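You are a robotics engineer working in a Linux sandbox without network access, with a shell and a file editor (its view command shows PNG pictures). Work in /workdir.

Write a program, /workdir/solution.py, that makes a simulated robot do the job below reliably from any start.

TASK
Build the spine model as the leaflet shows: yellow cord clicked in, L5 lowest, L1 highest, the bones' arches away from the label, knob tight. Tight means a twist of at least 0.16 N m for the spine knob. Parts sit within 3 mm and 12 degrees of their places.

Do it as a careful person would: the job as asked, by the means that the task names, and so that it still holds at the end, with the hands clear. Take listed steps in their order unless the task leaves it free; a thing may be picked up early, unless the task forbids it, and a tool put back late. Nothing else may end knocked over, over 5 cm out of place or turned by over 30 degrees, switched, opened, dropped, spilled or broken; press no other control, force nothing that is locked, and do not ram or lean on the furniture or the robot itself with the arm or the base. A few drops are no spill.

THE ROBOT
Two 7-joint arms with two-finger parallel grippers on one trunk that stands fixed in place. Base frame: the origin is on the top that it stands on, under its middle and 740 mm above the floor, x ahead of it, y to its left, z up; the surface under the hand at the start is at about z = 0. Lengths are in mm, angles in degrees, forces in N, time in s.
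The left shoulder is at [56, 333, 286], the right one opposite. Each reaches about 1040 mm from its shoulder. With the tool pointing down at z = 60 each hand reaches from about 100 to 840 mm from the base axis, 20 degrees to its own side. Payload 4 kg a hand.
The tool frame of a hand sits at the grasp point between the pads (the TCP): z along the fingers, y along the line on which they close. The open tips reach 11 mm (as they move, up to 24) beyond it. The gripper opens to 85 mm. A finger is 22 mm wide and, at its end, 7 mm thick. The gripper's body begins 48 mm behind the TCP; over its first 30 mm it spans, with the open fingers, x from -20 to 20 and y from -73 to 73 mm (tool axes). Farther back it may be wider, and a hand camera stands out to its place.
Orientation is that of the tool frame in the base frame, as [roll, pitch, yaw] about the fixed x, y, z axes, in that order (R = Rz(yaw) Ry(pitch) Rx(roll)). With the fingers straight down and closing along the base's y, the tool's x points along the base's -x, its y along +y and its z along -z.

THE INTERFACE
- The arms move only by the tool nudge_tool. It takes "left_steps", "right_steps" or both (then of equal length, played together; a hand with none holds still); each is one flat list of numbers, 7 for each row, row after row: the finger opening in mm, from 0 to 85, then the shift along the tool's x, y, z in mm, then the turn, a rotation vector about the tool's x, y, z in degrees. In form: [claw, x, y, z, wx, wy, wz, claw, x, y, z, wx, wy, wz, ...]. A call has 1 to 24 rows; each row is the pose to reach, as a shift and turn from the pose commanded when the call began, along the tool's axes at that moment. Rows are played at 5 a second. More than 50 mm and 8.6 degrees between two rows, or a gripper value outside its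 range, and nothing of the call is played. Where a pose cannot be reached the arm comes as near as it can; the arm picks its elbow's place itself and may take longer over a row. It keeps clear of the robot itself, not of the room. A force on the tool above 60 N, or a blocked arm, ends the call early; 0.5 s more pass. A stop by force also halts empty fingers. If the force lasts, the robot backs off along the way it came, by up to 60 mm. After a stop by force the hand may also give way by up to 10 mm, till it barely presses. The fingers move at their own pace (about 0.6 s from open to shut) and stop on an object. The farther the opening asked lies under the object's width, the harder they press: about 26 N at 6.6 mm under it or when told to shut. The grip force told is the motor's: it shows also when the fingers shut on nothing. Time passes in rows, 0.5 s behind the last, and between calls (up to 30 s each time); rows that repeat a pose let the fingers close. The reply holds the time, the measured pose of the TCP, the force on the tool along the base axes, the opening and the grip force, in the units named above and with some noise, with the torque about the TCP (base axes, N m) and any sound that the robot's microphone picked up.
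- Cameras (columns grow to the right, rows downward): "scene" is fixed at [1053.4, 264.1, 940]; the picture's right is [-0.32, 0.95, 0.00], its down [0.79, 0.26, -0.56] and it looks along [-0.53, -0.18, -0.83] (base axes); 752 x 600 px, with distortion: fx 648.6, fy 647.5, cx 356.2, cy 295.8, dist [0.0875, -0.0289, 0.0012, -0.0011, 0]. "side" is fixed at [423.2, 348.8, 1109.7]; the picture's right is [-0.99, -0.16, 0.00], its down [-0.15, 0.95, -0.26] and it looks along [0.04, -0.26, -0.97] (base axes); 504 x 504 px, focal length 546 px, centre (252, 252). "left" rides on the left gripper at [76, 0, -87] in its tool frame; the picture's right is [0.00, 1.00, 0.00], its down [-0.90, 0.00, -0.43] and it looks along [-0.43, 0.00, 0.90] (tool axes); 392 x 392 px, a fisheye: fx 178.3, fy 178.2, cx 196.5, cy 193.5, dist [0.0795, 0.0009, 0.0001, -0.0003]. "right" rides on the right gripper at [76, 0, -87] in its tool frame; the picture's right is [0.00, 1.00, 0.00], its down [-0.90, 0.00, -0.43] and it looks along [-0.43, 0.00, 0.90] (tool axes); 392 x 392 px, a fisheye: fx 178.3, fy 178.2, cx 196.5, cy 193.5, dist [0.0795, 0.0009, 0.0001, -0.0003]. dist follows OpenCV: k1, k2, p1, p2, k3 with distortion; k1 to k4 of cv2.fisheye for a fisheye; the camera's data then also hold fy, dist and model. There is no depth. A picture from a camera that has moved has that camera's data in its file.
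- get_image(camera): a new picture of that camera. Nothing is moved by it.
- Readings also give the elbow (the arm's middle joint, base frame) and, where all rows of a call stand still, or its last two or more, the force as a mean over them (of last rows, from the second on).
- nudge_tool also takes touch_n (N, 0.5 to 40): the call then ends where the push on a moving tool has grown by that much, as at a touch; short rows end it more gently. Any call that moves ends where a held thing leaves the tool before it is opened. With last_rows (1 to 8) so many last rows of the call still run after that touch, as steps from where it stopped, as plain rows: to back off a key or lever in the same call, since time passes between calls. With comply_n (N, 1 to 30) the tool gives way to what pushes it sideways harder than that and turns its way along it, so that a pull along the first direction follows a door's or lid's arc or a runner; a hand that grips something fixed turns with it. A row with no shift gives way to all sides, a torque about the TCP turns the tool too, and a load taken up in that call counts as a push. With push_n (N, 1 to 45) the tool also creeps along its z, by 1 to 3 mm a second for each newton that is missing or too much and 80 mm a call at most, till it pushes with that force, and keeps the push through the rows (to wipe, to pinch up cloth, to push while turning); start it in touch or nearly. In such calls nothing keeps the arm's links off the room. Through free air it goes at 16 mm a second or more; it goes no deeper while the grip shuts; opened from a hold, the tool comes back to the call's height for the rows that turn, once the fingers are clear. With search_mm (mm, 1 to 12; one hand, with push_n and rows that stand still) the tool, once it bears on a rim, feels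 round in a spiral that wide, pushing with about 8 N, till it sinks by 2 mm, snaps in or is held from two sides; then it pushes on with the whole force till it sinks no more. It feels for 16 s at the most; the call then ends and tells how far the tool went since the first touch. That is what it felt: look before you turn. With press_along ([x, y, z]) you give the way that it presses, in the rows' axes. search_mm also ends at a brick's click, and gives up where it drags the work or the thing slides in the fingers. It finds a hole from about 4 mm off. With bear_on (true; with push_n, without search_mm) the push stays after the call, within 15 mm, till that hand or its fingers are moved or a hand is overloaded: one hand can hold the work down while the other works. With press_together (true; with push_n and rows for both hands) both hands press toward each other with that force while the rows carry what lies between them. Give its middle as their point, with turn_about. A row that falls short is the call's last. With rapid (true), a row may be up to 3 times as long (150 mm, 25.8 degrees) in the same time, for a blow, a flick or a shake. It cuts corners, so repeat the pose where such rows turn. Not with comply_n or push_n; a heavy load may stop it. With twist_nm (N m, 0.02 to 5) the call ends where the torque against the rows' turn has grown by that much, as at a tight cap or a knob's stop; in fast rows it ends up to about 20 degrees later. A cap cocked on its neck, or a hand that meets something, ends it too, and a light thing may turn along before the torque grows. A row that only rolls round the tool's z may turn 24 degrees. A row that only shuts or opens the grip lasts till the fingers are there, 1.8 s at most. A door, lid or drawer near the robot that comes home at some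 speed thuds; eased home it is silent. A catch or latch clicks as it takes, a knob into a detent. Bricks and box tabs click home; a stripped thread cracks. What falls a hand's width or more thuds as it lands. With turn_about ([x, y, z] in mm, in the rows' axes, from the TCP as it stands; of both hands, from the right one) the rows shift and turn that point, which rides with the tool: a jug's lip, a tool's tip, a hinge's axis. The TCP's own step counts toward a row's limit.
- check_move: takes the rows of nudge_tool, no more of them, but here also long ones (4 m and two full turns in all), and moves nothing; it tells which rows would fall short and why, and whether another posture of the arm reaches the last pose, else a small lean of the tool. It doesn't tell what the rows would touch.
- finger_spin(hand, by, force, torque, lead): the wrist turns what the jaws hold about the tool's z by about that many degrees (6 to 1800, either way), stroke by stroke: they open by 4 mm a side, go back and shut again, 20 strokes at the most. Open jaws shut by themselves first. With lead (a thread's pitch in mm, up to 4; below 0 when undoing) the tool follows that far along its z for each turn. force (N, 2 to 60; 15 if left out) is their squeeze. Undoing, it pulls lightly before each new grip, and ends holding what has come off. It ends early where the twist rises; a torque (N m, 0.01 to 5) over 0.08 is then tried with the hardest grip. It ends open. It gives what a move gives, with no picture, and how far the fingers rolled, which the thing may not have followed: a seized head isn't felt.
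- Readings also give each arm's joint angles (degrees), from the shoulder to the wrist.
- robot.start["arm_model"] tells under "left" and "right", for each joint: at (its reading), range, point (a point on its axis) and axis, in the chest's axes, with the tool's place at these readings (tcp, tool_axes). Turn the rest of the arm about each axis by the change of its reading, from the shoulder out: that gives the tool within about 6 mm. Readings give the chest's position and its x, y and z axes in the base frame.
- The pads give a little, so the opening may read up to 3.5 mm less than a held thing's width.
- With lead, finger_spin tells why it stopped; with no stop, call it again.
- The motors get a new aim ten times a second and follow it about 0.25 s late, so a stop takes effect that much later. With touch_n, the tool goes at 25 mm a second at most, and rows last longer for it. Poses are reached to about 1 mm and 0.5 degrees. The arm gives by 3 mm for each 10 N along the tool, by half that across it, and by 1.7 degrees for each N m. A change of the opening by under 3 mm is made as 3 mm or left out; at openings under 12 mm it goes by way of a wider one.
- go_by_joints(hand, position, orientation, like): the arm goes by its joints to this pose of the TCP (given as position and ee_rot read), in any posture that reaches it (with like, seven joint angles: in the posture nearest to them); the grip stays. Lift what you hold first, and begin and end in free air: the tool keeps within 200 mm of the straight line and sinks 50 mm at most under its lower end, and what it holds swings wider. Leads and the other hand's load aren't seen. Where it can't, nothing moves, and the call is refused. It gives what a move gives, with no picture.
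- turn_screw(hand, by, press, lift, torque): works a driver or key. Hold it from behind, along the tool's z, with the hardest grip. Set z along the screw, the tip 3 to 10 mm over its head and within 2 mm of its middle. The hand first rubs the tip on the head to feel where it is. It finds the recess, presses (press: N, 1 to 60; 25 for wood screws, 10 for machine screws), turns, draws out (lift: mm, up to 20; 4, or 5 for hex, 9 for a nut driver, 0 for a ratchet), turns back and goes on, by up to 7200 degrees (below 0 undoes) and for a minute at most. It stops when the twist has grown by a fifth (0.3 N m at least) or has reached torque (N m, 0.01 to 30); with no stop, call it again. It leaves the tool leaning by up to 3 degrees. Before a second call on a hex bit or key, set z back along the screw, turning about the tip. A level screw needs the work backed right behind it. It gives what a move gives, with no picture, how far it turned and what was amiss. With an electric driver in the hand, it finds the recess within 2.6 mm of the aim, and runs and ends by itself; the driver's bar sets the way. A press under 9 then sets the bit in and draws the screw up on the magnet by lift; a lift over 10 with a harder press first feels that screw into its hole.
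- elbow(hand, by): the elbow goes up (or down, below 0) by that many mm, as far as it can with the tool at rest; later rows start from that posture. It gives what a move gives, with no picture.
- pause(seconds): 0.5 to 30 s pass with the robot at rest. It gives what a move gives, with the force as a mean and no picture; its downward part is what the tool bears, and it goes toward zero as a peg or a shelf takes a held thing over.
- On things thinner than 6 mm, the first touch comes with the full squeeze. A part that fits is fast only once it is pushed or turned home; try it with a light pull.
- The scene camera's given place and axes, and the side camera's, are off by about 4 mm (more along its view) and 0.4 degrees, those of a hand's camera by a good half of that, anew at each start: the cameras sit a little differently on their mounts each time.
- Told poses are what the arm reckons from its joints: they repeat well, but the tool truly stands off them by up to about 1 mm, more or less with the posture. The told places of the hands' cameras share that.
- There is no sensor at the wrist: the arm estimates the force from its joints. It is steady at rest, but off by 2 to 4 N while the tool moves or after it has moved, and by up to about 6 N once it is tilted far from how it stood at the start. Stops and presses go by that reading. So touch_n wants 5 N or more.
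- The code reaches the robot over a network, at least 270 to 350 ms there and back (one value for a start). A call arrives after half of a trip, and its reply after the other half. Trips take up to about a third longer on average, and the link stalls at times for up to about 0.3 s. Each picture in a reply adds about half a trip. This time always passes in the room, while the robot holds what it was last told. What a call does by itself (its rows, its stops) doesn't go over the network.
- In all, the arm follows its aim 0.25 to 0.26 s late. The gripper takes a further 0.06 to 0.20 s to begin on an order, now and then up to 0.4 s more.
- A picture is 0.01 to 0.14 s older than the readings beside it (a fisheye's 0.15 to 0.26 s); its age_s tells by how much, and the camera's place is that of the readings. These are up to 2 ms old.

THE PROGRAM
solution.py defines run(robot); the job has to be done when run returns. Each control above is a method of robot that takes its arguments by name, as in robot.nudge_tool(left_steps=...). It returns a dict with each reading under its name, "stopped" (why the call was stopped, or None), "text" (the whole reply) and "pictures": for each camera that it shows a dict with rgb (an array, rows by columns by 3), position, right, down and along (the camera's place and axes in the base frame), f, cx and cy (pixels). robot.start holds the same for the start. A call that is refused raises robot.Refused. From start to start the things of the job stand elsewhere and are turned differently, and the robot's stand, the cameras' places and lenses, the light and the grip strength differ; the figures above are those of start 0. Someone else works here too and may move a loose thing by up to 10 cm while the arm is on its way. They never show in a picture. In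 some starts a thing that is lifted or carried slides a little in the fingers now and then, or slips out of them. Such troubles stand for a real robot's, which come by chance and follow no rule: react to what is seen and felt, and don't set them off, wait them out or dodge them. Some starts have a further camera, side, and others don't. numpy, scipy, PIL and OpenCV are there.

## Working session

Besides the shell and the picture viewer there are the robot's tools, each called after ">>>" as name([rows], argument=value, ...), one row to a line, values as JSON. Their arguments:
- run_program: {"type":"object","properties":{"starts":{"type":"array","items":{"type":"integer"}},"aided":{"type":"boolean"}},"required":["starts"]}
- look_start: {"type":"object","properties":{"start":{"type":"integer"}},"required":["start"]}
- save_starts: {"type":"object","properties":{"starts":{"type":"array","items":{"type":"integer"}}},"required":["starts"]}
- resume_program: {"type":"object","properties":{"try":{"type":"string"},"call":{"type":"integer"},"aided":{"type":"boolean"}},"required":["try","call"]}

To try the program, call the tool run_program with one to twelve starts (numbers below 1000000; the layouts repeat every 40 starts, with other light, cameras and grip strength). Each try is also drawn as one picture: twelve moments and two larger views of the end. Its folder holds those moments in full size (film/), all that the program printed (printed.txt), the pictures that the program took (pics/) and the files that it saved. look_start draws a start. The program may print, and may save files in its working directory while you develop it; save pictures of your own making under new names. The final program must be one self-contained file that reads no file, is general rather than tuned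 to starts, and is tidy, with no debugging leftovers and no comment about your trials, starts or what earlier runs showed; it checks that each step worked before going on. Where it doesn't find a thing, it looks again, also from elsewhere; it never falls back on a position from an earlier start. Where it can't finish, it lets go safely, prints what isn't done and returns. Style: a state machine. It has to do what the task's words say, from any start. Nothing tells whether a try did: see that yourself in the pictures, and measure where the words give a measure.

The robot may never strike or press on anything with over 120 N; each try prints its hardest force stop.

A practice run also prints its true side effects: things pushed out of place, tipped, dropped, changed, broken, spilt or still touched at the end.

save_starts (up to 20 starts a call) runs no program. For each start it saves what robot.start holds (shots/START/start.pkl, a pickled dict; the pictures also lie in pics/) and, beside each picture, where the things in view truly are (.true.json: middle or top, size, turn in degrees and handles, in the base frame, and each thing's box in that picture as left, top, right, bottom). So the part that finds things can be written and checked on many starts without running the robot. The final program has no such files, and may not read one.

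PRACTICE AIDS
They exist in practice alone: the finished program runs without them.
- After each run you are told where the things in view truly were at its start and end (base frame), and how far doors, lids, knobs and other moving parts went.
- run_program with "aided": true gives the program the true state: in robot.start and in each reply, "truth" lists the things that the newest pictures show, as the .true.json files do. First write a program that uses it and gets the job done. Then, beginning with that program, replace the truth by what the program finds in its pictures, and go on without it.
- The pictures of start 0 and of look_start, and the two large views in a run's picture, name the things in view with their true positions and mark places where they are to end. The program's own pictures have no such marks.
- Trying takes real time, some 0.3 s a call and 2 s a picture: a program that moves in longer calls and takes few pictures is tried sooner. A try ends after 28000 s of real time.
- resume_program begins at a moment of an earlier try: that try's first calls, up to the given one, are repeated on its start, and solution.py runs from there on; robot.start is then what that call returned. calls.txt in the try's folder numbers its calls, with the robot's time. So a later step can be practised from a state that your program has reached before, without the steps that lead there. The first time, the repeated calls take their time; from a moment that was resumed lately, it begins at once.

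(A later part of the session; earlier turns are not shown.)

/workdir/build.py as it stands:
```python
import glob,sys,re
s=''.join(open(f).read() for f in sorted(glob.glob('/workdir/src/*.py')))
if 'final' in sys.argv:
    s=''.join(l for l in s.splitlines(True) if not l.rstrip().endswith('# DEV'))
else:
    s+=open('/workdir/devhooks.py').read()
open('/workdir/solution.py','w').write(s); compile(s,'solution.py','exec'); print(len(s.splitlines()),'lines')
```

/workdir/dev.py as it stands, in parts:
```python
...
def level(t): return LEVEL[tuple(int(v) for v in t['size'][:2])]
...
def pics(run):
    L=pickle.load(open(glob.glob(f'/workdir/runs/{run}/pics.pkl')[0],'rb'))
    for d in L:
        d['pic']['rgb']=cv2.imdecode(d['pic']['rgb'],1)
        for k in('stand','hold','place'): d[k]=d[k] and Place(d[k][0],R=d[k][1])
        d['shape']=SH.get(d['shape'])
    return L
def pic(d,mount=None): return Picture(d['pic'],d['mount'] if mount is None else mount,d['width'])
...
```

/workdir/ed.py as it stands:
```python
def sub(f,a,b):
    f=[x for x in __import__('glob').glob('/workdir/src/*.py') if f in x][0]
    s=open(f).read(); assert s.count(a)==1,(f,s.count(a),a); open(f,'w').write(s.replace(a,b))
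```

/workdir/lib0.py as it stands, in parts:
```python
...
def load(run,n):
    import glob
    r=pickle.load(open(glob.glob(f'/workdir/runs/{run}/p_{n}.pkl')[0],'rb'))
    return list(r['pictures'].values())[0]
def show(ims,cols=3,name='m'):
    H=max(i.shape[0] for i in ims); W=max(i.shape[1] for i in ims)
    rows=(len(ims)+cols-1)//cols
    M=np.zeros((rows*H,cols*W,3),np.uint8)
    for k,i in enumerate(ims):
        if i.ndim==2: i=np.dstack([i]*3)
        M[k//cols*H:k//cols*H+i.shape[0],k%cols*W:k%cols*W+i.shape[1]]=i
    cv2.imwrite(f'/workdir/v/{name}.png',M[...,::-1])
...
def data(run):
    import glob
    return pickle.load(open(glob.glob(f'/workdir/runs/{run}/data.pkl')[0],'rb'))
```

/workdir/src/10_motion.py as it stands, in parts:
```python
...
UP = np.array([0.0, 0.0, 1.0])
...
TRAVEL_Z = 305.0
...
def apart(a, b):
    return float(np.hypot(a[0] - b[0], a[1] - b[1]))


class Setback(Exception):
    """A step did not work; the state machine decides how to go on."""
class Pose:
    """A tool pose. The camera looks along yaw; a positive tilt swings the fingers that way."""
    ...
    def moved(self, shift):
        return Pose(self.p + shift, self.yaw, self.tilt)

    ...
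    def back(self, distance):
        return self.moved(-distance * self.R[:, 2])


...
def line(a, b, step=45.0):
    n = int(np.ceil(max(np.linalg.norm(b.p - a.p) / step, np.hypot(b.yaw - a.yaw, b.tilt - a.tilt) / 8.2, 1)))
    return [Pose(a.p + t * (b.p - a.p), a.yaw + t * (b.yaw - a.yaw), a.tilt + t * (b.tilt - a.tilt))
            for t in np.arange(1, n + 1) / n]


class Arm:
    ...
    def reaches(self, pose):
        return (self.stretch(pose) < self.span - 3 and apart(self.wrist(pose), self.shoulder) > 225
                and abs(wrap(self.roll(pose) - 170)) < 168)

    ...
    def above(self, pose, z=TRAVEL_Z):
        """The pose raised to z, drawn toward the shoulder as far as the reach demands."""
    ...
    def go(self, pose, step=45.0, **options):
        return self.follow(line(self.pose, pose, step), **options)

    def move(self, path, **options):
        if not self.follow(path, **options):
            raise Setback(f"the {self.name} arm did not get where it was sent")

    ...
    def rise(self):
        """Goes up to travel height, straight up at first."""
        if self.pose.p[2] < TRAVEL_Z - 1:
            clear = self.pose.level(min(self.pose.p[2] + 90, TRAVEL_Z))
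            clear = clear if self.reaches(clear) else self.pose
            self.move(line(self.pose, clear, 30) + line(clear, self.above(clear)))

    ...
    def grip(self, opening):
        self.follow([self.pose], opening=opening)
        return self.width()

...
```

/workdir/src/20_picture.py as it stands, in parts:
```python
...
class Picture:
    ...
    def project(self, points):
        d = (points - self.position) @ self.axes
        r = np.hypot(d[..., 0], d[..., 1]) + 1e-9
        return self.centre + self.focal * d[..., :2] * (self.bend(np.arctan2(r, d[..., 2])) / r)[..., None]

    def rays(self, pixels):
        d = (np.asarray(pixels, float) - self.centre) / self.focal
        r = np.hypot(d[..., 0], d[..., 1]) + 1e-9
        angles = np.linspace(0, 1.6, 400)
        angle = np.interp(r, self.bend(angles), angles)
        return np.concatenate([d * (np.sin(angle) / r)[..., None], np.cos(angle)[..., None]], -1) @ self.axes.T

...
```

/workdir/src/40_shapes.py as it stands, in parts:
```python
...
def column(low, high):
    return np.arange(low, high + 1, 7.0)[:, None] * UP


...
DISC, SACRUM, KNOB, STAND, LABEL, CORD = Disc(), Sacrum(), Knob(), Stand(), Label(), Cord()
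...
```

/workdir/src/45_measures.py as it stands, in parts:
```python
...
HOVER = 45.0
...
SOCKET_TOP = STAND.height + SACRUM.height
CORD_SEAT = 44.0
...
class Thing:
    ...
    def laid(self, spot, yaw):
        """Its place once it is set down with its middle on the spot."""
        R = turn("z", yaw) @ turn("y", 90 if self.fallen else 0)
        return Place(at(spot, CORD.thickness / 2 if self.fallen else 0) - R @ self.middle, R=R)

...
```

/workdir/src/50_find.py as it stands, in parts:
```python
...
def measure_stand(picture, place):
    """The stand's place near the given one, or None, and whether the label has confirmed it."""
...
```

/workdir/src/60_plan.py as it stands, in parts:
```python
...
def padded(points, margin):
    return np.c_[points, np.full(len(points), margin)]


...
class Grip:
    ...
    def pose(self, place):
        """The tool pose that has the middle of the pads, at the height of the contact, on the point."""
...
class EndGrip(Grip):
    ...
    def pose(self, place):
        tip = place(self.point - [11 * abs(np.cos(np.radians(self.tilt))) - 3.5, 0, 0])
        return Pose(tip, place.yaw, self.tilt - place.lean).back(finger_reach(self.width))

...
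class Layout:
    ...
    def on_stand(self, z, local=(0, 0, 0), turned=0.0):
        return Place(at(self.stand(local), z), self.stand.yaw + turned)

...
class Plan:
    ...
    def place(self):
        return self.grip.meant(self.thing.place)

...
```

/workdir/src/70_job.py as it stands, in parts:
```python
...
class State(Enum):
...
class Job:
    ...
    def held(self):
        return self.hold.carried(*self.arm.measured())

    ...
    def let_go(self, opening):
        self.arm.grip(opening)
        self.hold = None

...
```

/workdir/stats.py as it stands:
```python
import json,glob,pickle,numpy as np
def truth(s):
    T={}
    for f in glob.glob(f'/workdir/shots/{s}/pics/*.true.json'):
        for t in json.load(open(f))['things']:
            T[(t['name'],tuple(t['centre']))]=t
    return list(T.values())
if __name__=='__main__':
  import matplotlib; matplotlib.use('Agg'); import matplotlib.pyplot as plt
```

```bash
cd /workdir; cat > /tmp/e.py <<'E'
from ed import sub
sub('motion','''        """Goes up to travel height, straight up at first."""
        if self.pose.p[2] < TRAVEL_Z - 1:
            clear = self.pose.level(min(self.pose.p[2] + 90, TRAVEL_Z))
            clear = clear if self.reaches(clear) else self.pose
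            self.move(line(self.pose, clear, 30) + line(clear, self.above(clear)))
''','''        """Goes up to travel height, straight up at first. A tilted hand rights itself where the wrist demands it."""
        if self.pose.p[2] < TRAVEL_Z - 1:
            clear = self.pose.level(min(self.pose.p[2] + 90, TRAVEL_Z))
            clear = clear if self.reaches(clear) else self.pose
            upright = self.above(Pose(clear.p, clear.yaw))
            ways = [line(self.pose, clear, 30) + line(clear, top) for top in (self.above(clear), upright)]
            self.move(ways[0] if abs(clear.tilt) < 5 else next(filter(self.can, ways), line(self.pose, upright)))
''')
sub('job','''            if foot < SOCKET_TOP - 5:
                arm.go(''','''            if foot < SOCKET_TOP - 5 and self.plan.thing.fallen:
                self.put_down(layout.on_stand(CORD_SEAT, SACRUM.socket, 270))
                return State.CHOOSE
            if foot < SOCKET_TOP - 5:
                arm.go(''')
sub('job','''        """Pushes the cord into the sacrum's socket until it snaps in."""''','''        """Pushes the cord into the sacrum's socket until it snaps in. A fallen one is only stood there at first."""''')
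sub('job','''        self.let_go(plan.grip.opening)
        plan.thing.place = plan.thing.laid(place(plan.thing.middle), place.yaw)
        arm.move(line(arm.pose, arm.pose.back(HOVER)))
''','''        self.put_down(plan.thing.laid(place(plan.thing.middle), place.yaw))
''')
sub('job','''    def find_room(self):''','''    def put_down(self, place):
        """Leaves the part at this place, to be picked up anew."""
        self.let_go(self.plan.grip.opening)
        self.plan.thing.place = place
        self.arm.move(line(self.arm.pose, self.arm.pose.back(HOVER)))

    def find_room(self):''')
sub('job','''        stand, confirmed = measure_stand(picture, layout.stand)
        if stand is None:
            raise Setback("the stand is not where it was")
        if confirmed or apart(stand.p, layout.stand.p) > 1.5:
            layout.stand = stand
''','''        if not self.plan.thing.fallen:
            stand, confirmed = measure_stand(picture, layout.stand)
            if stand is None:
                raise Setback("the stand is not where it was")
            if confirmed or apart(stand.p, layout.stand.p) > 1.5:
                layout.stand = stand
''')
sub('job','''        print(f"Not done: {left}." if left else "The spine model is built.")
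        self.arm.rise()
''','''        print(f"Not done: {left}." if left else "The spine model is built.")
        if self.hold is not None:
            self.arm.go(self.arm.pose.moved(-self.held().p[2] * UP), step=5, touch_n=8)
            self.let_go(self.plan.grip.opening)
        self.arm.rise()
''')
E
python - < /tmp/e.py; cat > /tmp/a.py <<'E'
from dev import *
L=pics('026_start68')
ims=[]
for i in (13,14,15,16,24,25,33,34):
    ims.append(cv2.resize(np.ascontiguousarray(L[i]['pic']['rgb']),None,fx=1.2,fy=1.2))
show(ims,4)
E
python - < /tmp/a.py; sed -n '/^220 /,/^251 /p' runs/026_start68/log.txt | cut -c1-300; grep -n "touch_n" runs/026_start68/calls.txt | head -3 | cut -c1-300
```

```text
220 p25 near sacrum [-0.16 0.67 0.00] -1.14 0.61
223 p25 SETBACK pick the hand met something at the sacrum 
247 p30   drift left [-1.00 0.80 2.80]
251 p32 stand [436.1 33.0 0.00] 0.92 [436.1 33.0 0.00] -172.8 1.00
```

View /workdir/v/m.png

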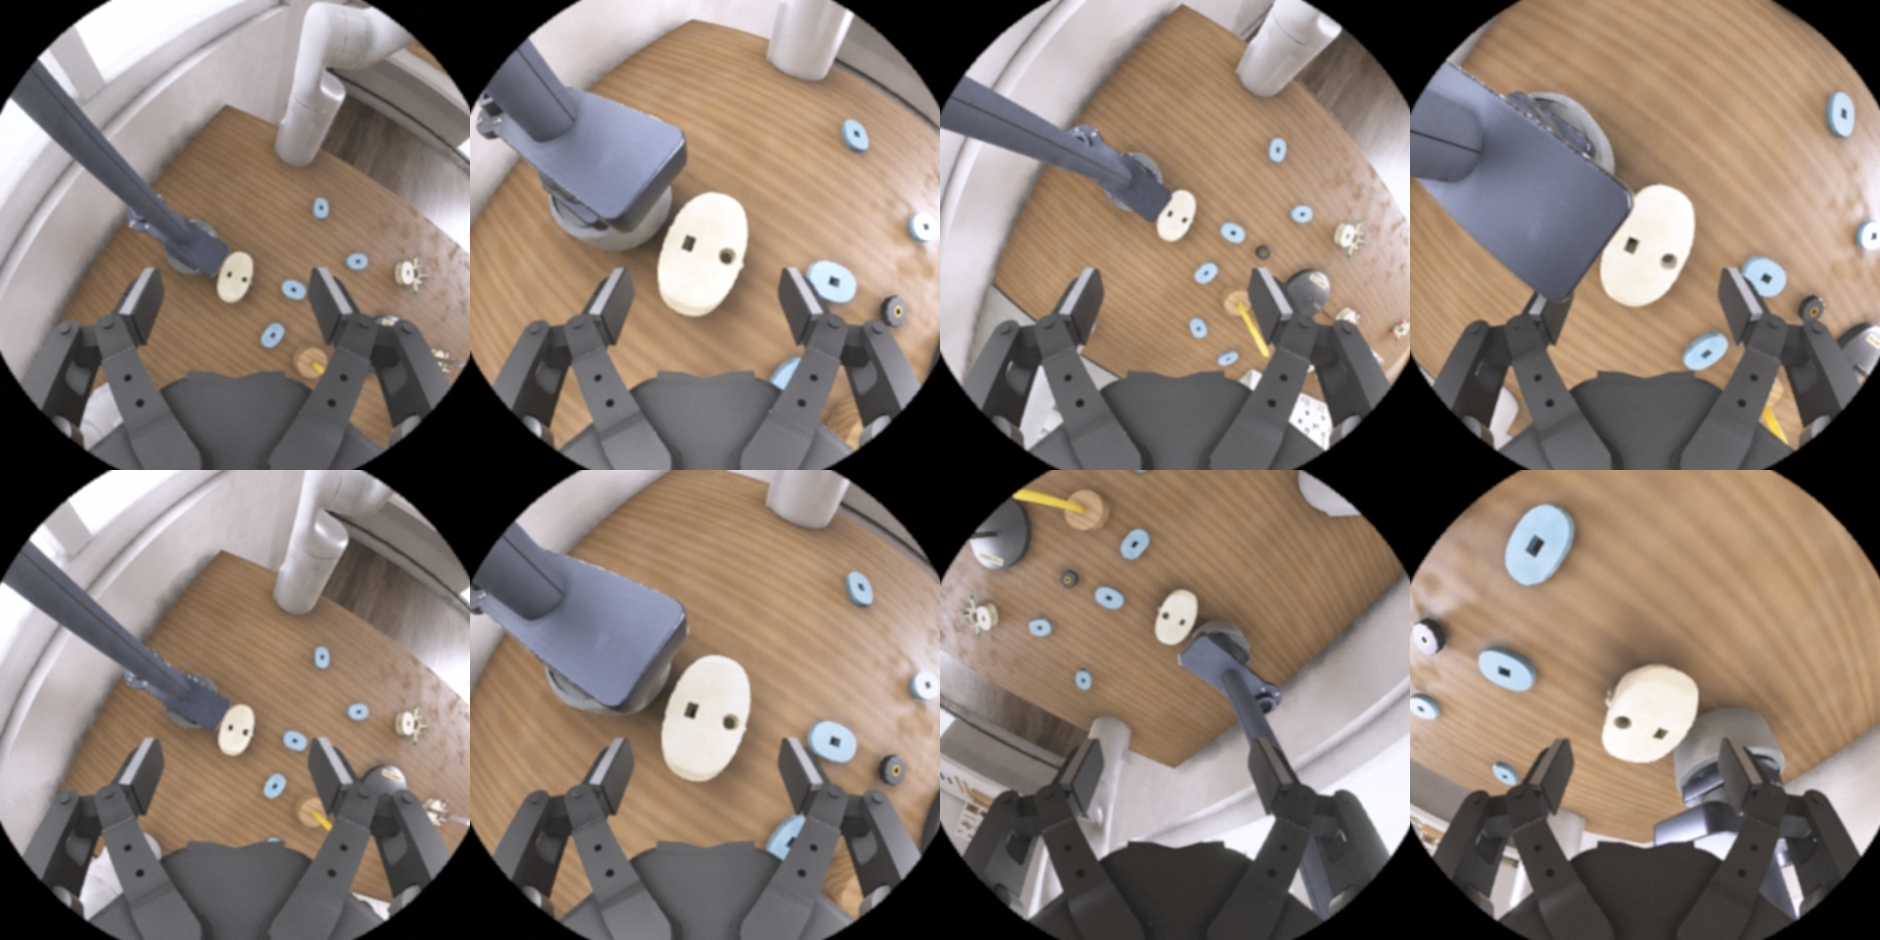

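```bash
cd /workdir; cat > /tmp/a.py <<'E'
from dev import *
L=pics('026_start68')
def tri(obs):
    A=np.zeros((3,3));b=np.zeros(3)
    for i,(u,v) in obs:
        P=pic(L[i]); d=P.rays(np.array([u,v])/1.2); M=np.eye(3)-np.outer(d,d); A+=M;b+=M@P.position
    x=np.linalg.solve(A,b); print(x.round(1),[ (pic(L[i]).project(x)*1.2-uv).round() for i,uv in obs])
tri([(14,(687-470,133)),(16,(1632-1410,188)),(25,(687-470,607-470)),(13,(229,246))])
tri([(14,(622-470,204)),(16,(1563-1410,300)),(25,(620-470,688-470)),(13,(207,270))])
for i in (14,16,25,34): print(L[i]['pose'][0].round(), pic(L[i]).position.round())
E
python - < /tmp/a.py; awk '$0 ~ / 2(1[89]|2[0-5])\./' runs/026_start68/calls.txt | cut -c1-250; head -3 runs/026_start68/calls.txt | cut -c1-200
```

```text
[ 69.8  27.2 103.4] [array([-1.,  1.]), array([1., 1.]), array([-2., -1.]), array([ 1., -0.])]
[ 69.4 -19.1 109.9] [array([-7.,  0.]), array([-7., -7.]), array([-5.,  3.]), array([5., 1.])]
[116. -28.  67.] [117. -27. 181.]
[105. -12.  76.] [ 75.  29. 178.]
[113. -28.  70.] [107. -16. 183.]
[106. -13.  74.] [162. -90. 136.]
93 219.8 s nudge_tool
94 220.1 s get_image
95 223.4 s nudge_tool
96 225.9 s nudge_tool
1 1.3 s nudge_tool
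2 2.5 s nudge_tool
3 9.1 s go_by_joints
```

```bash
cd /workdir; cat > /tmp/b.py <<'E'
from dev import *
ims=[]
for s in (28,0,13,1006):
    st=pickle.load(open(f'shots/{s}/start.pkl','rb')); d=st['pictures']['scene']
    ax=np.array([d['right'],d['down'],d['along']]).T
    q=(np.array([0,0,120.])-d['position'])@ax; u,v=int(d['cx']+d['f']*q[0]/q[2]),int(d['cy']+d['f']*q[1]/q[2])
    im=np.pad(d['rgb'],((100,100),(100,100),(0,0)))[v+20:v+180,u+20:u+180]
    ims.append(cv2.resize(im,None,fx=3,fy=3,interpolation=cv2.INTER_CUBIC))
L=pics('026_start68')
for i in (0,1,13,33):
    P=pic(L[i]); uv=P.project(np.array([0,0,120.])).astype(int)
    im=np.pad(P.data['rgb'],((100,100),(100,100),(0,0)))[uv[1]+20:uv[1]+180,uv[0]+20:uv[0]+180]
    ims.append(cv2.resize(im,None,fx=3,fy=3,interpolation=cv2.INTER_CUBIC))
show(ims,4)
E
python - < /tmp/b.py
```

```text
(no output)
```

View /workdir/v/m.png

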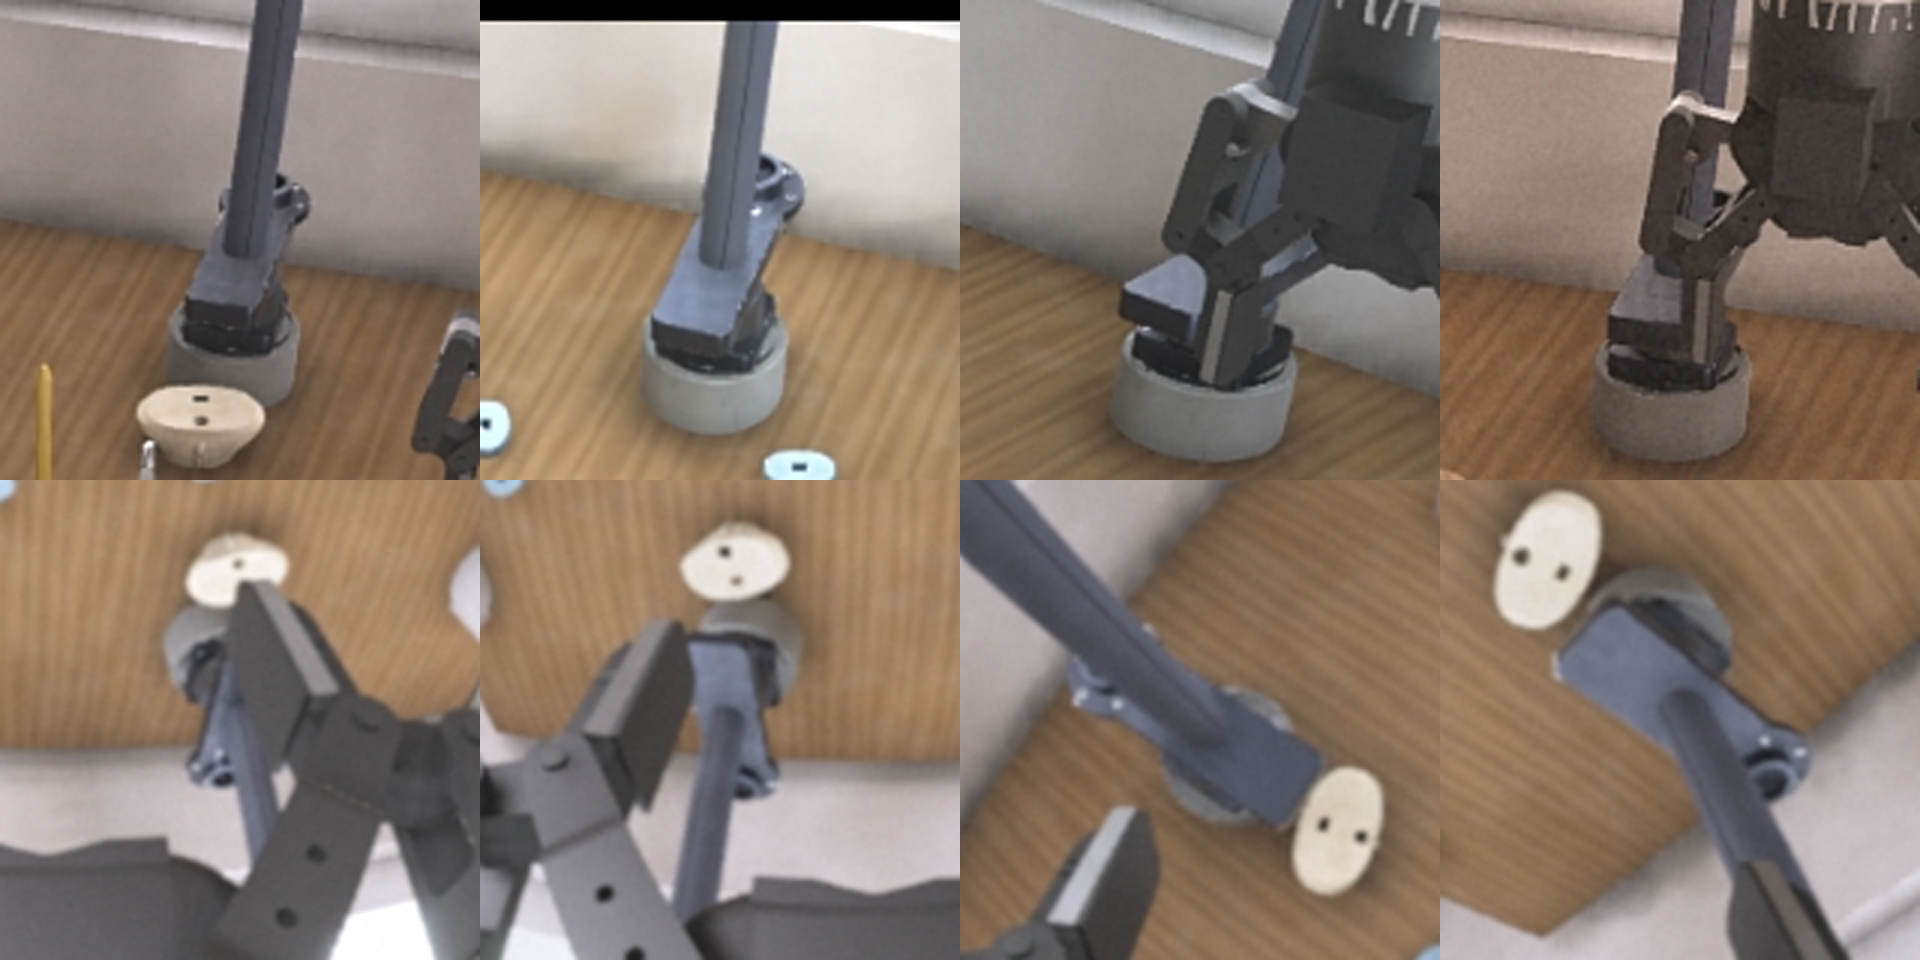

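```bash
cd /workdir; cat > /tmp/e.py <<'E'
from ed import sub
sub('plan','''ROBOT_BODY = np.concatenate([padded(column(0, 600)[::3], 28), padded(column(0, 60)[::3], 46)]
                            + [padded(column(0, 300)[::3] + [60, y, 0], 48) for y in (-330, 330)])''','''MAST = np.r_[padded(column(0, 600)[::3], 28), padded(column(0, 60)[::3], 46),
             padded(np.array(list(product((-20, 0, 20, 40, 50, 60), (-17, 0, 17), [95]))), 14)]
ROBOT_BODY = np.concatenate([MAST] + [padded(column(0, 300)[::3] + [60, y, 0], 48) for y in (-330, 330)])''')
E
python - < /tmp/e.py; cat simplan.py; nproc; for k in 0 1 2 3; do (S="range($k*10,$k*10+10)" python - < simplan.py > /tmp/sp$k.txt 2>&1 &) ; done; sleep 200; cat /tmp/sp?.txt | cut -c1-250
```

```text
from dev import *
from stats import truth
import time,os
class Rb: pass
for s in eval(os.environ.get("S","range(40)")):
    rb=Rb(); rb.start=pickle.load(open(f'shots/{s}/start.pkl','rb'))
    arms=[Arm(rb,'left'),Arm(rb,'right')]; arms[1].parked=True
    L=tlayout(truth(s)); out=[]; t0=time.time()
    def use(a):
        for o in arms:
            if o is not a: o.pose=o.parking; o.parked=True
        a.parked=False
    use(arms[0]); arms[0].pose=arms[0].wound(SURVEY_POSES[-1])
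    for sh in STEPS:
        for attempt in range(4):
            things=[t for t in L.loose if t.shape is sh]
            if not things: out.append('missing'+sh.name); break
            n=0
            for p in options(L,arms,things):
                n+=1
                w=p.way_in(L)
                wo=w and next(p.ways_out(L,arms,p.grasp.moved(LIFT*UP)),None)
                if wo: break
            else:
                out.append(f'FAIL {sh.name} {[np.round(t.centre()[:2]) for t in things]}'); L.loose.remove(things[0]); L.built.append(sh); break
            use(p.arm); th=p.thing
            p.arm.pose=p.arm.above(wo[-1])
            if not p.fetch:
                L.loose.remove(th); L.built.append(sh); break
            g=wo[-1].moved(-LIFT*UP)
            pt=p.grip.point; h='B' if abs(pt[1])<20 else 'S' if pt[1]>60 else 'T'
            out.append(f"{sh.name}:{p.arm.name[0]}{h}{p.grip.tilt}/{p.grip.skew}"+(f"#{n}" if n>3 else ''))
            Rr=g.R@p.grasp.R.T; th.place=Place(g.p+Rr@(th.place.p-p.grasp.p),R=Rr@th.place.R)
        else: out.append('LOOP'+sh.name); L.loose.remove(th); L.built.append(sh)
    print(s,' '.join(out),round(time.time()-t0),flush=True)
2
0 L5:lB-15/0 L1:lT-35/0 disc:lB-25/0 64
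1 L1:lT-35/8 disc:rB0/0 39
2 L5:lS0/0 L4:lT-15/0 L1:lT-49/0 41
3 disc:lB0/0 L1:lT-15/0 disc:lB-25/0 40
10 L1:lB-25/0 disc:lB0/-10 73
11 L5:lT-25/0 L1:rT-25/0 36
12 sacrum:lB-25/0 disc:lB15/0 knob:lB-25/0 38
13 L4:lB-15/0 L1:rT-35/0 disc:lB0/0 40
20 L1:rT-25/0 disc:rB0/0 66
21 L1:rB-35/0 disc:lB0/10 36
22 L1:rB-49/0 35
23 L5:lT0/0 L1:lT-35/0 31
30 L4:lT-15/0 L1:lB-15/0 disc:lB0/0 66
31 L4:rB-49/0 L1:lT-25/0 36
32 L4:rT-15/0 36
33 L1:rB-35/0 28
```

```bash
cd /workdir; sleep 240; cat /tmp/sp?.txt | cut -c1-250 | sort -n; python build.py; cat chaos.py >> solution.py; echo "CHAOS = {1: 'any'}; STOP = 2" >> solution.py
```

```text
0 L5:lB-15/0 L1:lT-35/0 disc:lB-25/0 64
1 L1:lT-35/8 disc:rB0/0 39
2 L5:lS0/0 L4:lT-15/0 L1:lT-49/0 41
3 disc:lB0/0 L1:lT-15/0 disc:lB-25/0 40
4 L4:lT0/0 L1:lT-25/0 disc:lB-25/0 47
5 L4:lT-15/0 L1:lS-35/8 35
6 L1:rB-25/0 20
7 L4:lS-15/0 L3:rS-15/0 L1:lT-25/0 30
8 L3:lT-15/0 22
9 L5:lB-15/0 L4:rT-15/0 disc:rB-15/0 L1:rT-35/0 disc:rB-15/0 37
10 L1:lB-25/0 disc:lB0/-10 73
11 L5:lT-25/0 L1:rT-25/0 36
12 sacrum:lB-25/0 disc:lB15/0 knob:lB-25/0 38
13 L4:lB-15/0 L1:rT-35/0 disc:lB0/0 40
14 disc:rB-25/0 L1:rB-15/0 disc:lB15/-10 51
15 L5:rS-15/0 L4:lB-15/0 L1:lB-25/0 35
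16 sacrum:lB-35/-8 L1:lT-42/-8 27
17 L4:lT-15/0 L1:lT0/0 28
18 L5:lB-15/0 L4:lT-15/0 L1:lS-42/0 28
19 L2:lS0/0 L1:lT-35/8 disc:lB-35/0 28
20 L1:rT-25/0 disc:rB0/0 66
21 L1:rB-35/0 disc:lB0/10 36
22 L1:rB-49/0 35
23 L5:lT0/0 L1:lT-35/0 31
24 L5:lT0/0 L4:lT-15/0 L1:lS-35/0 43
25 L5:lT0/0 L4:lS-25/0 L1:rB-49/0 40
26 L5:lS-25/0 L4:lT0/0 L1:rT-42/0 disc:lB-25/0 38
27 L5:lT0/0 L4:lT-25/0 L1:rT-42/0 32
28 sacrum:lB-25/32#14 L1:rS-42/0 36
29 L5:lT0/0 L3:lT-15/0 L2:lS0/0 L1:rT-25/0 32
30 L4:lT-15/0 L1:lB-15/0 disc:lB0/0 66
31 L4:rB-49/0 L1:lT-25/0 36
32 L4:rT-15/0 36
33 L1:rB-35/0 28
34 L1:rB-15/-8 37
35 L1:lT-15/0 disc:lB-25/0 35
36 L4:lT0/0 L1:lT-25/0 26
37 L1:rB-25/0 23
38 L4:rT-15/0 L1:rT-35/0 28
39 L4:lT-25/8 L2:lT0/0 L1:rB-35/0 disc:lB-15/0 36
1844 lines
```

>>> run_program(starts=[64,65,71,73,74,75])

```text
start 64: the program ran to its end; ended at 1248 s after 344 calls; force stops 0; side effects: none; picture: runs/027_start64/film.png
truly, at the start (base frame, mm): spine stand middle [596.0, 10.0, 121.0], turned 84.0 degrees; sacrum middle [345.0, 264.0, 18.0], turned 159.0 degrees; spinal disc middle [473.0, -19.0, 5.0], turned 79.0 degrees; vertebra middle [748.0, 70.0, 15.0], turned -29.0 degrees; spinal disc middle [389.0, 73.0, 5.0], turned 93.0 degrees; vertebra middle [771.0, -79.0, 15.0], turned 158.0 degrees; spinal disc middle [177.0, 94.0, 5.0], turned 170.0 degrees; vertebra middle [573.0, 205.0, 15.0], turned 120.0 degrees; spinal disc middle [413.0, 178.0, 5.0], turned 172.0 degrees; vertebra middle [452.0, -133.0, 15.0], turned 71.0 degrees; spinal disc middle [203.0, -208.0, 5.0], turned -34.0 degrees; vertebra middle [898.0, 131.0, 15.0], turned 114.0 degrees; spinal disc middle [476.0, 63.0, 5.0], turned -169.0 degrees; yellow nerve cord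 middle [186.0, 22.0, 96.0], turned -100.0 degrees; spine knob middle [405.0, -11.0, 8.0], turned 80.0 degrees; leaflet middle [754.0, -281.0, 133.0], turned -175.0 degrees
truly, at the end (base frame, mm): spine stand middle [596.0, 10.0, 121.0], turned 84.0 degrees; sacrum middle [585.0, 11.0, 38.0], turned 84.0 degrees; spinal disc middle [475.0, -18.0, 5.0], turned 82.0 degrees; vertebra middle [748.0, 70.0, 15.0], turned -29.0 degrees; spinal disc middle [389.0, 73.0, 5.0], turned 93.0 degrees; vertebra middle [771.0, -79.0, 15.0], turned 158.0 degrees; spinal disc middle [177.0, 94.0, 5.0], turned 170.0 degrees; vertebra middle [573.0, 205.0, 15.0], turned 120.0 degrees; spinal disc middle [413.0, 178.0, 5.0], turned 172.0 degrees; vertebra middle [452.0, -133.0, 15.0], turned 71.0 degrees; spinal disc middle [203.0, -208.0, 5.0], turned -34.0 degrees; vertebra middle [898.0, 131.0, 15.0], turned 114.0 degrees; spinal disc middle [476.0, 63.0, 5.0], turned -169.0 degrees; yellow nerve cord middle [584.0, 2.0, 132.0], turned 1.0 degrees; spine knob middle [373.0, -55.0, 8.0], turned -151.0 degrees; muscle stimulator middle [295.0, -790.0, 37.0], turned 0.0 degrees
Setback in carry: test release.
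Setback in pick: the grip on the cord is 0.0 mm wide.
Setback in choose: the cord is not to be seen.
Setback in choose: the cord is not to be seen.
Setback in choose: the cord is not to be seen.
Setback in choose: the cord is not to be seen.
Setback in choose: the cord is not to be seen.
Setback in choose: the cord is not to be seen.
Setback in choose: the cord is not to be seen.
Not done: cord, disc, L5, disc, L4, disc, L3, disc, L2, disc, L1, disc, knob.

start 65: the program ran to its end; ended at 213 s after 105 calls; force stops 0; side effects: none; picture: runs/027_start65/film.png
truly, at the start (base frame, mm): spine stand middle [469.0, 44.0, 121.0], turned -176.0 degrees; sacrum middle [418.0, -125.0, 18.0], turned 142.0 degrees; spinal disc middle [482.0, 206.0, 5.0], turned -178.0 degrees; vertebra middle [788.0, 193.0, 15.0], turned 11.0 degrees; spinal disc middle [251.0, -148.0, 5.0], turned -91.0 degrees; vertebra middle [794.0, -30.0, 15.0], turned 102.0 degrees; spinal disc middle [372.0, 277.0, 5.0], turned -98.0 degrees; vertebra middle [651.0, 99.0, 15.0], turned -75.0 degrees; spinal disc middle [347.0, -27.0, 5.0], turned 18.0 degrees; vertebra middle [666.0, -56.0, 15.0], turned -63.0 degrees; spinal disc middle [402.0, 176.0, 5.0], turned 110.0 degrees; vertebra middle [953.0, 66.0, 15.0], turned -60.0 degrees; spinal disc middle [250.0, 50.0, 5.0], turned 173.0 degrees; yellow nerve cord middle [259.0, -51.0, 96.0], turned -101.0 degrees; spine knob middle [221.0, 152.0, 8.0], turned -29.0 degrees; cord block middle [259.0, -51.0, 16.0], turned 169.0 degrees
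truly, at the end (base frame, mm): spine stand middle [469.0, 44.0, 121.0], turned -176.0 degrees; sacrum middle [470.0, 33.0, 38.0], turned -177.0 degrees; spinal disc middle [482.0, 206.0, 5.0], turned -178.0 degrees; vertebra middle [788.0, 193.0, 15.0], turned 11.0 degrees; spinal disc middle [251.0, -148.0, 5.0], turned -91.0 degrees; vertebra middle [794.0, -30.0, 15.0], turned 102.0 degrees; spinal disc middle [372.0, 277.0, 5.0], turned -98.0 degrees; vertebra middle [651.0, 99.0, 15.0], turned -75.0 degrees; spinal disc middle [347.0, -27.0, 5.0], turned 18.0 degrees; vertebra middle [666.0, -56.0, 15.0], turned -63.0 degrees; spinal disc middle [402.0, 176.0, 5.0], turned 110.0 degrees; vertebra middle [953.0, 66.0, 15.0], turned -60.0 degrees; spinal disc middle [250.0, 50.0, 5.0], turned 173.0 degrees; yellow nerve cord middle [471.0, 16.0, 134.0], turned -3.0 degrees; spine knob middle [221.0, 152.0, 8.0], turned -29.0 degrees; muscle stimulator middle [295.0, -790.0, 37.0], turned 0.0 degrees
Setback in carry: test release.
Not done: disc, L5, disc, L4, disc, L3, disc, L2, disc, L1, disc, knob.

start 71: the program ran to its end; ended at 254 s after 133 calls; force stops 0; side effects: none; picture: runs/027_start71/film.png
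truly, at the start (base frame, mm): spine stand middle [437.0, 191.0, 121.0], turned 99.0 degrees; sacrum middle [293.0, -145.0, 18.0], turned -159.0 degrees; spinal disc middle [610.0, 192.0, 5.0], turned 169.0 degrees; vertebra middle [716.0, -31.0, 15.0], turned -91.0 degrees; spinal disc middle [281.0, 196.0, 5.0], turned 168.0 degrees; vertebra middle [889.0, 126.0, 15.0], turned -79.0 degrees; spinal disc middle [230.0, 61.0, 5.0], turned 3.0 degrees; vertebra middle [505.0, 33.0, 15.0], turned 32.0 degrees; spinal disc middle [388.0, -114.0, 5.0], turned -73.0 degrees; vertebra middle [570.0, -92.0, 15.0], turned -88.0 degrees; spinal disc middle [370.0, 68.0, 5.0], turned -27.0 degrees; vertebra middle [837.0, -74.0, 15.0], turned -14.0 degrees; spinal disc middle [156.0, 107.0, 5.0], turned 148.0 degrees; yellow nerve cord middle [162.0, -94.0, 96.0], turned -113.0 degrees; spine knob middle [104.0, 43.0, 8.0], turned -82.0 degrees; leaflet middle [730.0, -285.0, 133.0], turned 176.0 degrees
truly, at the end (base frame, mm): spine stand middle [437.0, 191.0, 121.0], turned 99.0 degrees; sacrum middle [426.0, 190.0, 38.0], turned 97.0 degrees; spinal disc middle [610.0, 192.0, 5.0], turned 169.0 degrees; vertebra middle [716.0, -31.0, 15.0], turned -91.0 degrees; spinal disc middle [276.0, 196.0, 5.0], turned 167.0 degrees; vertebra middle [889.0, 126.0, 15.0], turned -79.0 degrees; spinal disc middle [230.0, 61.0, 5.0], turned 3.0 degrees; vertebra middle [505.0, 33.0, 15.0], turned 32.0 degrees; spinal disc middle [388.0, -114.0, 5.0], turned -73.0 degrees; vertebra middle [570.0, -92.0, 15.0], turned -88.0 degrees; spinal disc middle [370.0, 68.0, 5.0], turned -27.0 degrees; vertebra middle [837.0, -74.0, 15.0], turned -14.0 degrees; spinal disc middle [156.0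, 107.0, 5.0], turned 148.0 degrees; yellow nerve cord middle [409.0, 188.0, 134.0], turned -14.0 degrees; spine knob middle [104.0, 43.0, 8.0], turned -82.0 degrees; muscle stimulator middle [245.0, -790.0, 37.0], turned 0.0 degrees
Setback in carry: test release.
Not done: disc, L5, disc, L4, disc, L3, disc, L2, disc, L1, disc, knob.

start 73: the program ran to its end; ended at 346 s after 184 calls; force stops 0; side effects: none; picture: runs/027_start73/film.png
truly, at the start (base frame, mm): spine stand middle [447.0, 27.0, 121.0], turned -178.0 degrees; sacrum middle [427.0, -117.0, 18.0], turned -40.0 degrees; spinal disc middle [568.0, 207.0, 5.0], turned -27.0 degrees; vertebra middle [698.0, 86.0, 15.0], turned -87.0 degrees; spinal disc middle [412.0, 157.0, 5.0], turned -21.0 degrees; vertebra middle [705.0, -70.0, 15.0], turned -15.0 degrees; spinal disc middle [331.0, 95.0, 5.0], turned 34.0 degrees; vertebra middle [586.0, 67.0, 15.0], turned 173.0 degrees; spinal disc middle [324.0, -73.0, 5.0], turned -159.0 degrees; vertebra middle [594.0, -95.0, 15.0], turned 178.0 degrees; spinal disc middle [169.0, -110.0, 5.0], turned -3.0 degrees; vertebra middle [860.0, 36.0, 15.0], turned -97.0 degrees; spinal disc middle [255.0, 111.0, 5.0], turned -27.0 degrees; yellow nerve cord middle [122.0, -9.0, 96.0], turned -125.0 degrees; spine knob middle [214.0, 21.0, 8.0], turned 14.0 degrees; leaflet middle [714.0, -281.0, 133.0], turned 173.0 degrees
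truly, at the end (base frame, mm): spine stand middle [447.0, 27.0, 121.0], turned -178.0 degrees; sacrum middle [448.0, 16.0, 38.0], turned -175.0 degrees; spinal disc middle [568.0, 207.0, 5.0], turned -27.0 degrees; vertebra middle [698.0, 86.0, 15.0], turned -87.0 degrees; spinal disc middle [412.0, 157.0, 5.0], turned -21.0 degrees; vertebra middle [705.0, -70.0, 15.0], turned -15.0 degrees; spinal disc middle [331.0, 95.0, 5.0], turned 34.0 degrees; vertebra middle [586.0, 67.0, 15.0], turned 173.0 degrees; spinal disc middle [324.0, -73.0, 5.0], turned -159.0 degrees; vertebra middle [594.0, -95.0, 15.0], turned 178.0 degrees; spinal disc middle [169.0, -110.0, 5.0], turned -3.0 degrees; vertebra middle [860.0, 36.0, 15.0], turned -97.0 degrees; spinal disc middle [255.0, 111.0, 5.0], turned -27.0 degrees; yellow nerve cord middle [450.0, -1.0, 134.0], turned -27.0 degrees; spine knob middle [214.0, 21.0, 8.0], turned 14.0 degrees; muscle stimulator middle [245.0, -790.0, 37.0], turned 0.0 degrees
Setback in carry: test release.
Setback in plug_in: the cord does not snap in.
Not done: disc, L5, disc, L4, disc, L3, disc, L2, disc, L1, disc, knob.

start 74: the program ran to its end; ended at 1357 s after 383 calls; force stops 0; side effects: none; picture: runs/027_start74/film.png
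truly, at the start (base frame, mm): spine stand middle [445.0, 35.0, 121.0], turned 77.0 degrees; sacrum middle [364.0, -186.0, 18.0], turned 109.0 degrees; spinal disc middle [225.0, 2.0, 5.0], turned -40.0 degrees; vertebra middle [715.0, 269.0, 15.0], turned 18.0 degrees; spinal disc middle [253.0, 267.0, 5.0], turned -5.0 degrees; vertebra middle [620.0, 89.0, 15.0], turned -27.0 degrees; spinal disc middle [378.0, -86.0, 5.0], turned -122.0 degrees; vertebra middle [340.0, 172.0, 15.0], turned 4.0 degrees; spinal disc middle [273.0, -125.0, 5.0], turned 162.0 degrees; vertebra middle [484.0, 227.0, 15.0], turned -134.0 degrees; spinal disc middle [298.0, 69.0, 5.0], turned -94.0 degrees; vertebra middle [760.0, 55.0, 15.0], turned -22.0 degrees; spinal disc middle [217.0, 180.0, 5.0], turned 39.0 degrees; yellow nerve cord middle [143.0, -32.0, 96.0], turned -86.0 degrees; spine knob middle [126.0, 141.0, 8.0], turned 138.0 degrees; cord block middle [143.0, -32.0, 16.0], turned -176.0 degrees
truly, at the end (base frame, mm): spine stand middle [445.0, 35.0, 121.0], turned 77.0 degrees; sacrum middle [435.0, 38.0, 38.0], turned 76.0 degrees; spinal disc middle [225.0, 2.0, 5.0], turned -40.0 degrees; vertebra middle [715.0, 269.0, 15.0], turned 18.0 degrees; spinal disc middle [253.0, 267.0, 5.0], turned -5.0 degrees; vertebra middle [620.0, 89.0, 15.0], turned -27.0 degrees; spinal disc middle [378.0, -86.0, 5.0], turned -122.0 degrees; vertebra middle [340.0, 172.0, 15.0], turned 4.0 degrees; spinal disc middle [273.0, -125.0, 5.0], turned 162.0 degrees; vertebra middle [484.0, 227.0, 15.0], turned -134.0 degrees; spinal disc middle [298.0, 69.0, 5.0], turned -94.0 degrees; vertebra middle [760.0, 55.0, 15.0], turned -22.0 degrees; spinal disc middle [216.0,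 179.0, 5.0], turned 38.0 degrees; yellow nerve cord middle [419.0, 72.0, 128.0], turned 123.0 degrees; spine knob middle [126.0, 141.0, 8.0], turned 138.0 degrees; muscle stimulator middle [245.0, -790.0, 37.0], turned 0.0 degrees
Setback in carry: test release.
The cord seems to have been moved.
Setback in choose: the cord is not to be seen.
Setback in choose: the cord is not to be seen.
Setback in choose: the cord is not to be seen.
Setback in choose: the cord is not to be seen.
Setback in choose: the cord is not to be seen.
Setback in choose: the cord is not to be seen.
Setback in choose: the cord is not to be seen.
Setback in choose: the cord is not to be seen.
Not done: cord, disc, L5, disc, L4, disc, L3, disc, L2, disc, L1, disc, knob.

start 75: the program ran to its end; ended at 302 s after 150 calls; force stops 0; side effects: none; picture: runs/027_start75/film.png
truly, at the start (base frame, mm): spine stand middle [416.0, 23.0, 121.0], turned -176.0 degrees; sacrum middle [261.0, 56.0, 18.0], turned -139.0 degrees; spinal disc middle [335.0, -104.0, 5.0], turned 54.0 degrees; vertebra middle [623.0, 87.0, 15.0], turned -1.0 degrees; spinal disc middle [85.0, 56.0, 5.0], turned 111.0 degrees; vertebra middle [691.0, -56.0, 15.0], turned 176.0 degrees; spinal disc middle [185.0, -182.0, 5.0], turned -85.0 degrees; vertebra middle [437.0, 166.0, 15.0], turned -14.0 degrees; spinal disc middle [495.0, -109.0, 5.0], turned -150.0 degrees; vertebra middle [553.0, -20.0, 15.0], turned -180.0 degrees; spinal disc middle [339.0, 165.0, 5.0], turned -61.0 degrees; vertebra middle [832.0, 39.0, 15.0], turned -35.0 degrees; spinal disc middle [168.0, 62.0, 5.0], turned 175.0 degrees; yellow nerve cord middle [302.0, -192.0, 96.0], turned -103.0 degrees; spine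 knob middle [197.0, 282.0, 8.0], turned -116.0 degrees; leaflet middle [692.0, -280.0, 133.0], turned -174.0 degrees
truly, at the end (base frame, mm): spine stand middle [416.0, 23.0, 121.0], turned -176.0 degrees; sacrum middle [417.0, 12.0, 38.0], turned -177.0 degrees; spinal disc middle [334.0, -103.0, 5.0], turned 55.0 degrees; vertebra middle [623.0, 87.0, 15.0], turned -1.0 degrees; spinal disc middle [85.0, 56.0, 5.0], turned 111.0 degrees; vertebra middle [691.0, -56.0, 15.0], turned 176.0 degrees; spinal disc middle [185.0, -182.0, 5.0], turned -85.0 degrees; vertebra middle [437.0, 166.0, 15.0], turned -14.0 degrees; spinal disc middle [495.0, -109.0, 5.0], turned -150.0 degrees; vertebra middle [553.0, -20.0, 15.0], turned -180.0 degrees; spinal disc middle [339.0, 165.0, 5.0], turned -61.0 degrees; vertebra middle [832.0, 39.0, 15.0], turned -35.0 degrees; spinal disc middle [168.0, 62.0, 5.0], turned 175.0 degrees; yellow nerve cord middle [418.0, -5.0, 134.0], turned -83.0 degrees; spine knob middle [197.0, 282.0, 8.0], turned -116.0 degrees; muscle stimulator middle [245.0, -790.0, 37.0], turned 0.0 degrees
Setback in carry: test release.
Not done: disc, L5, disc, L4, disc, L3, disc, L2, disc, L1, disc, knob.
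```

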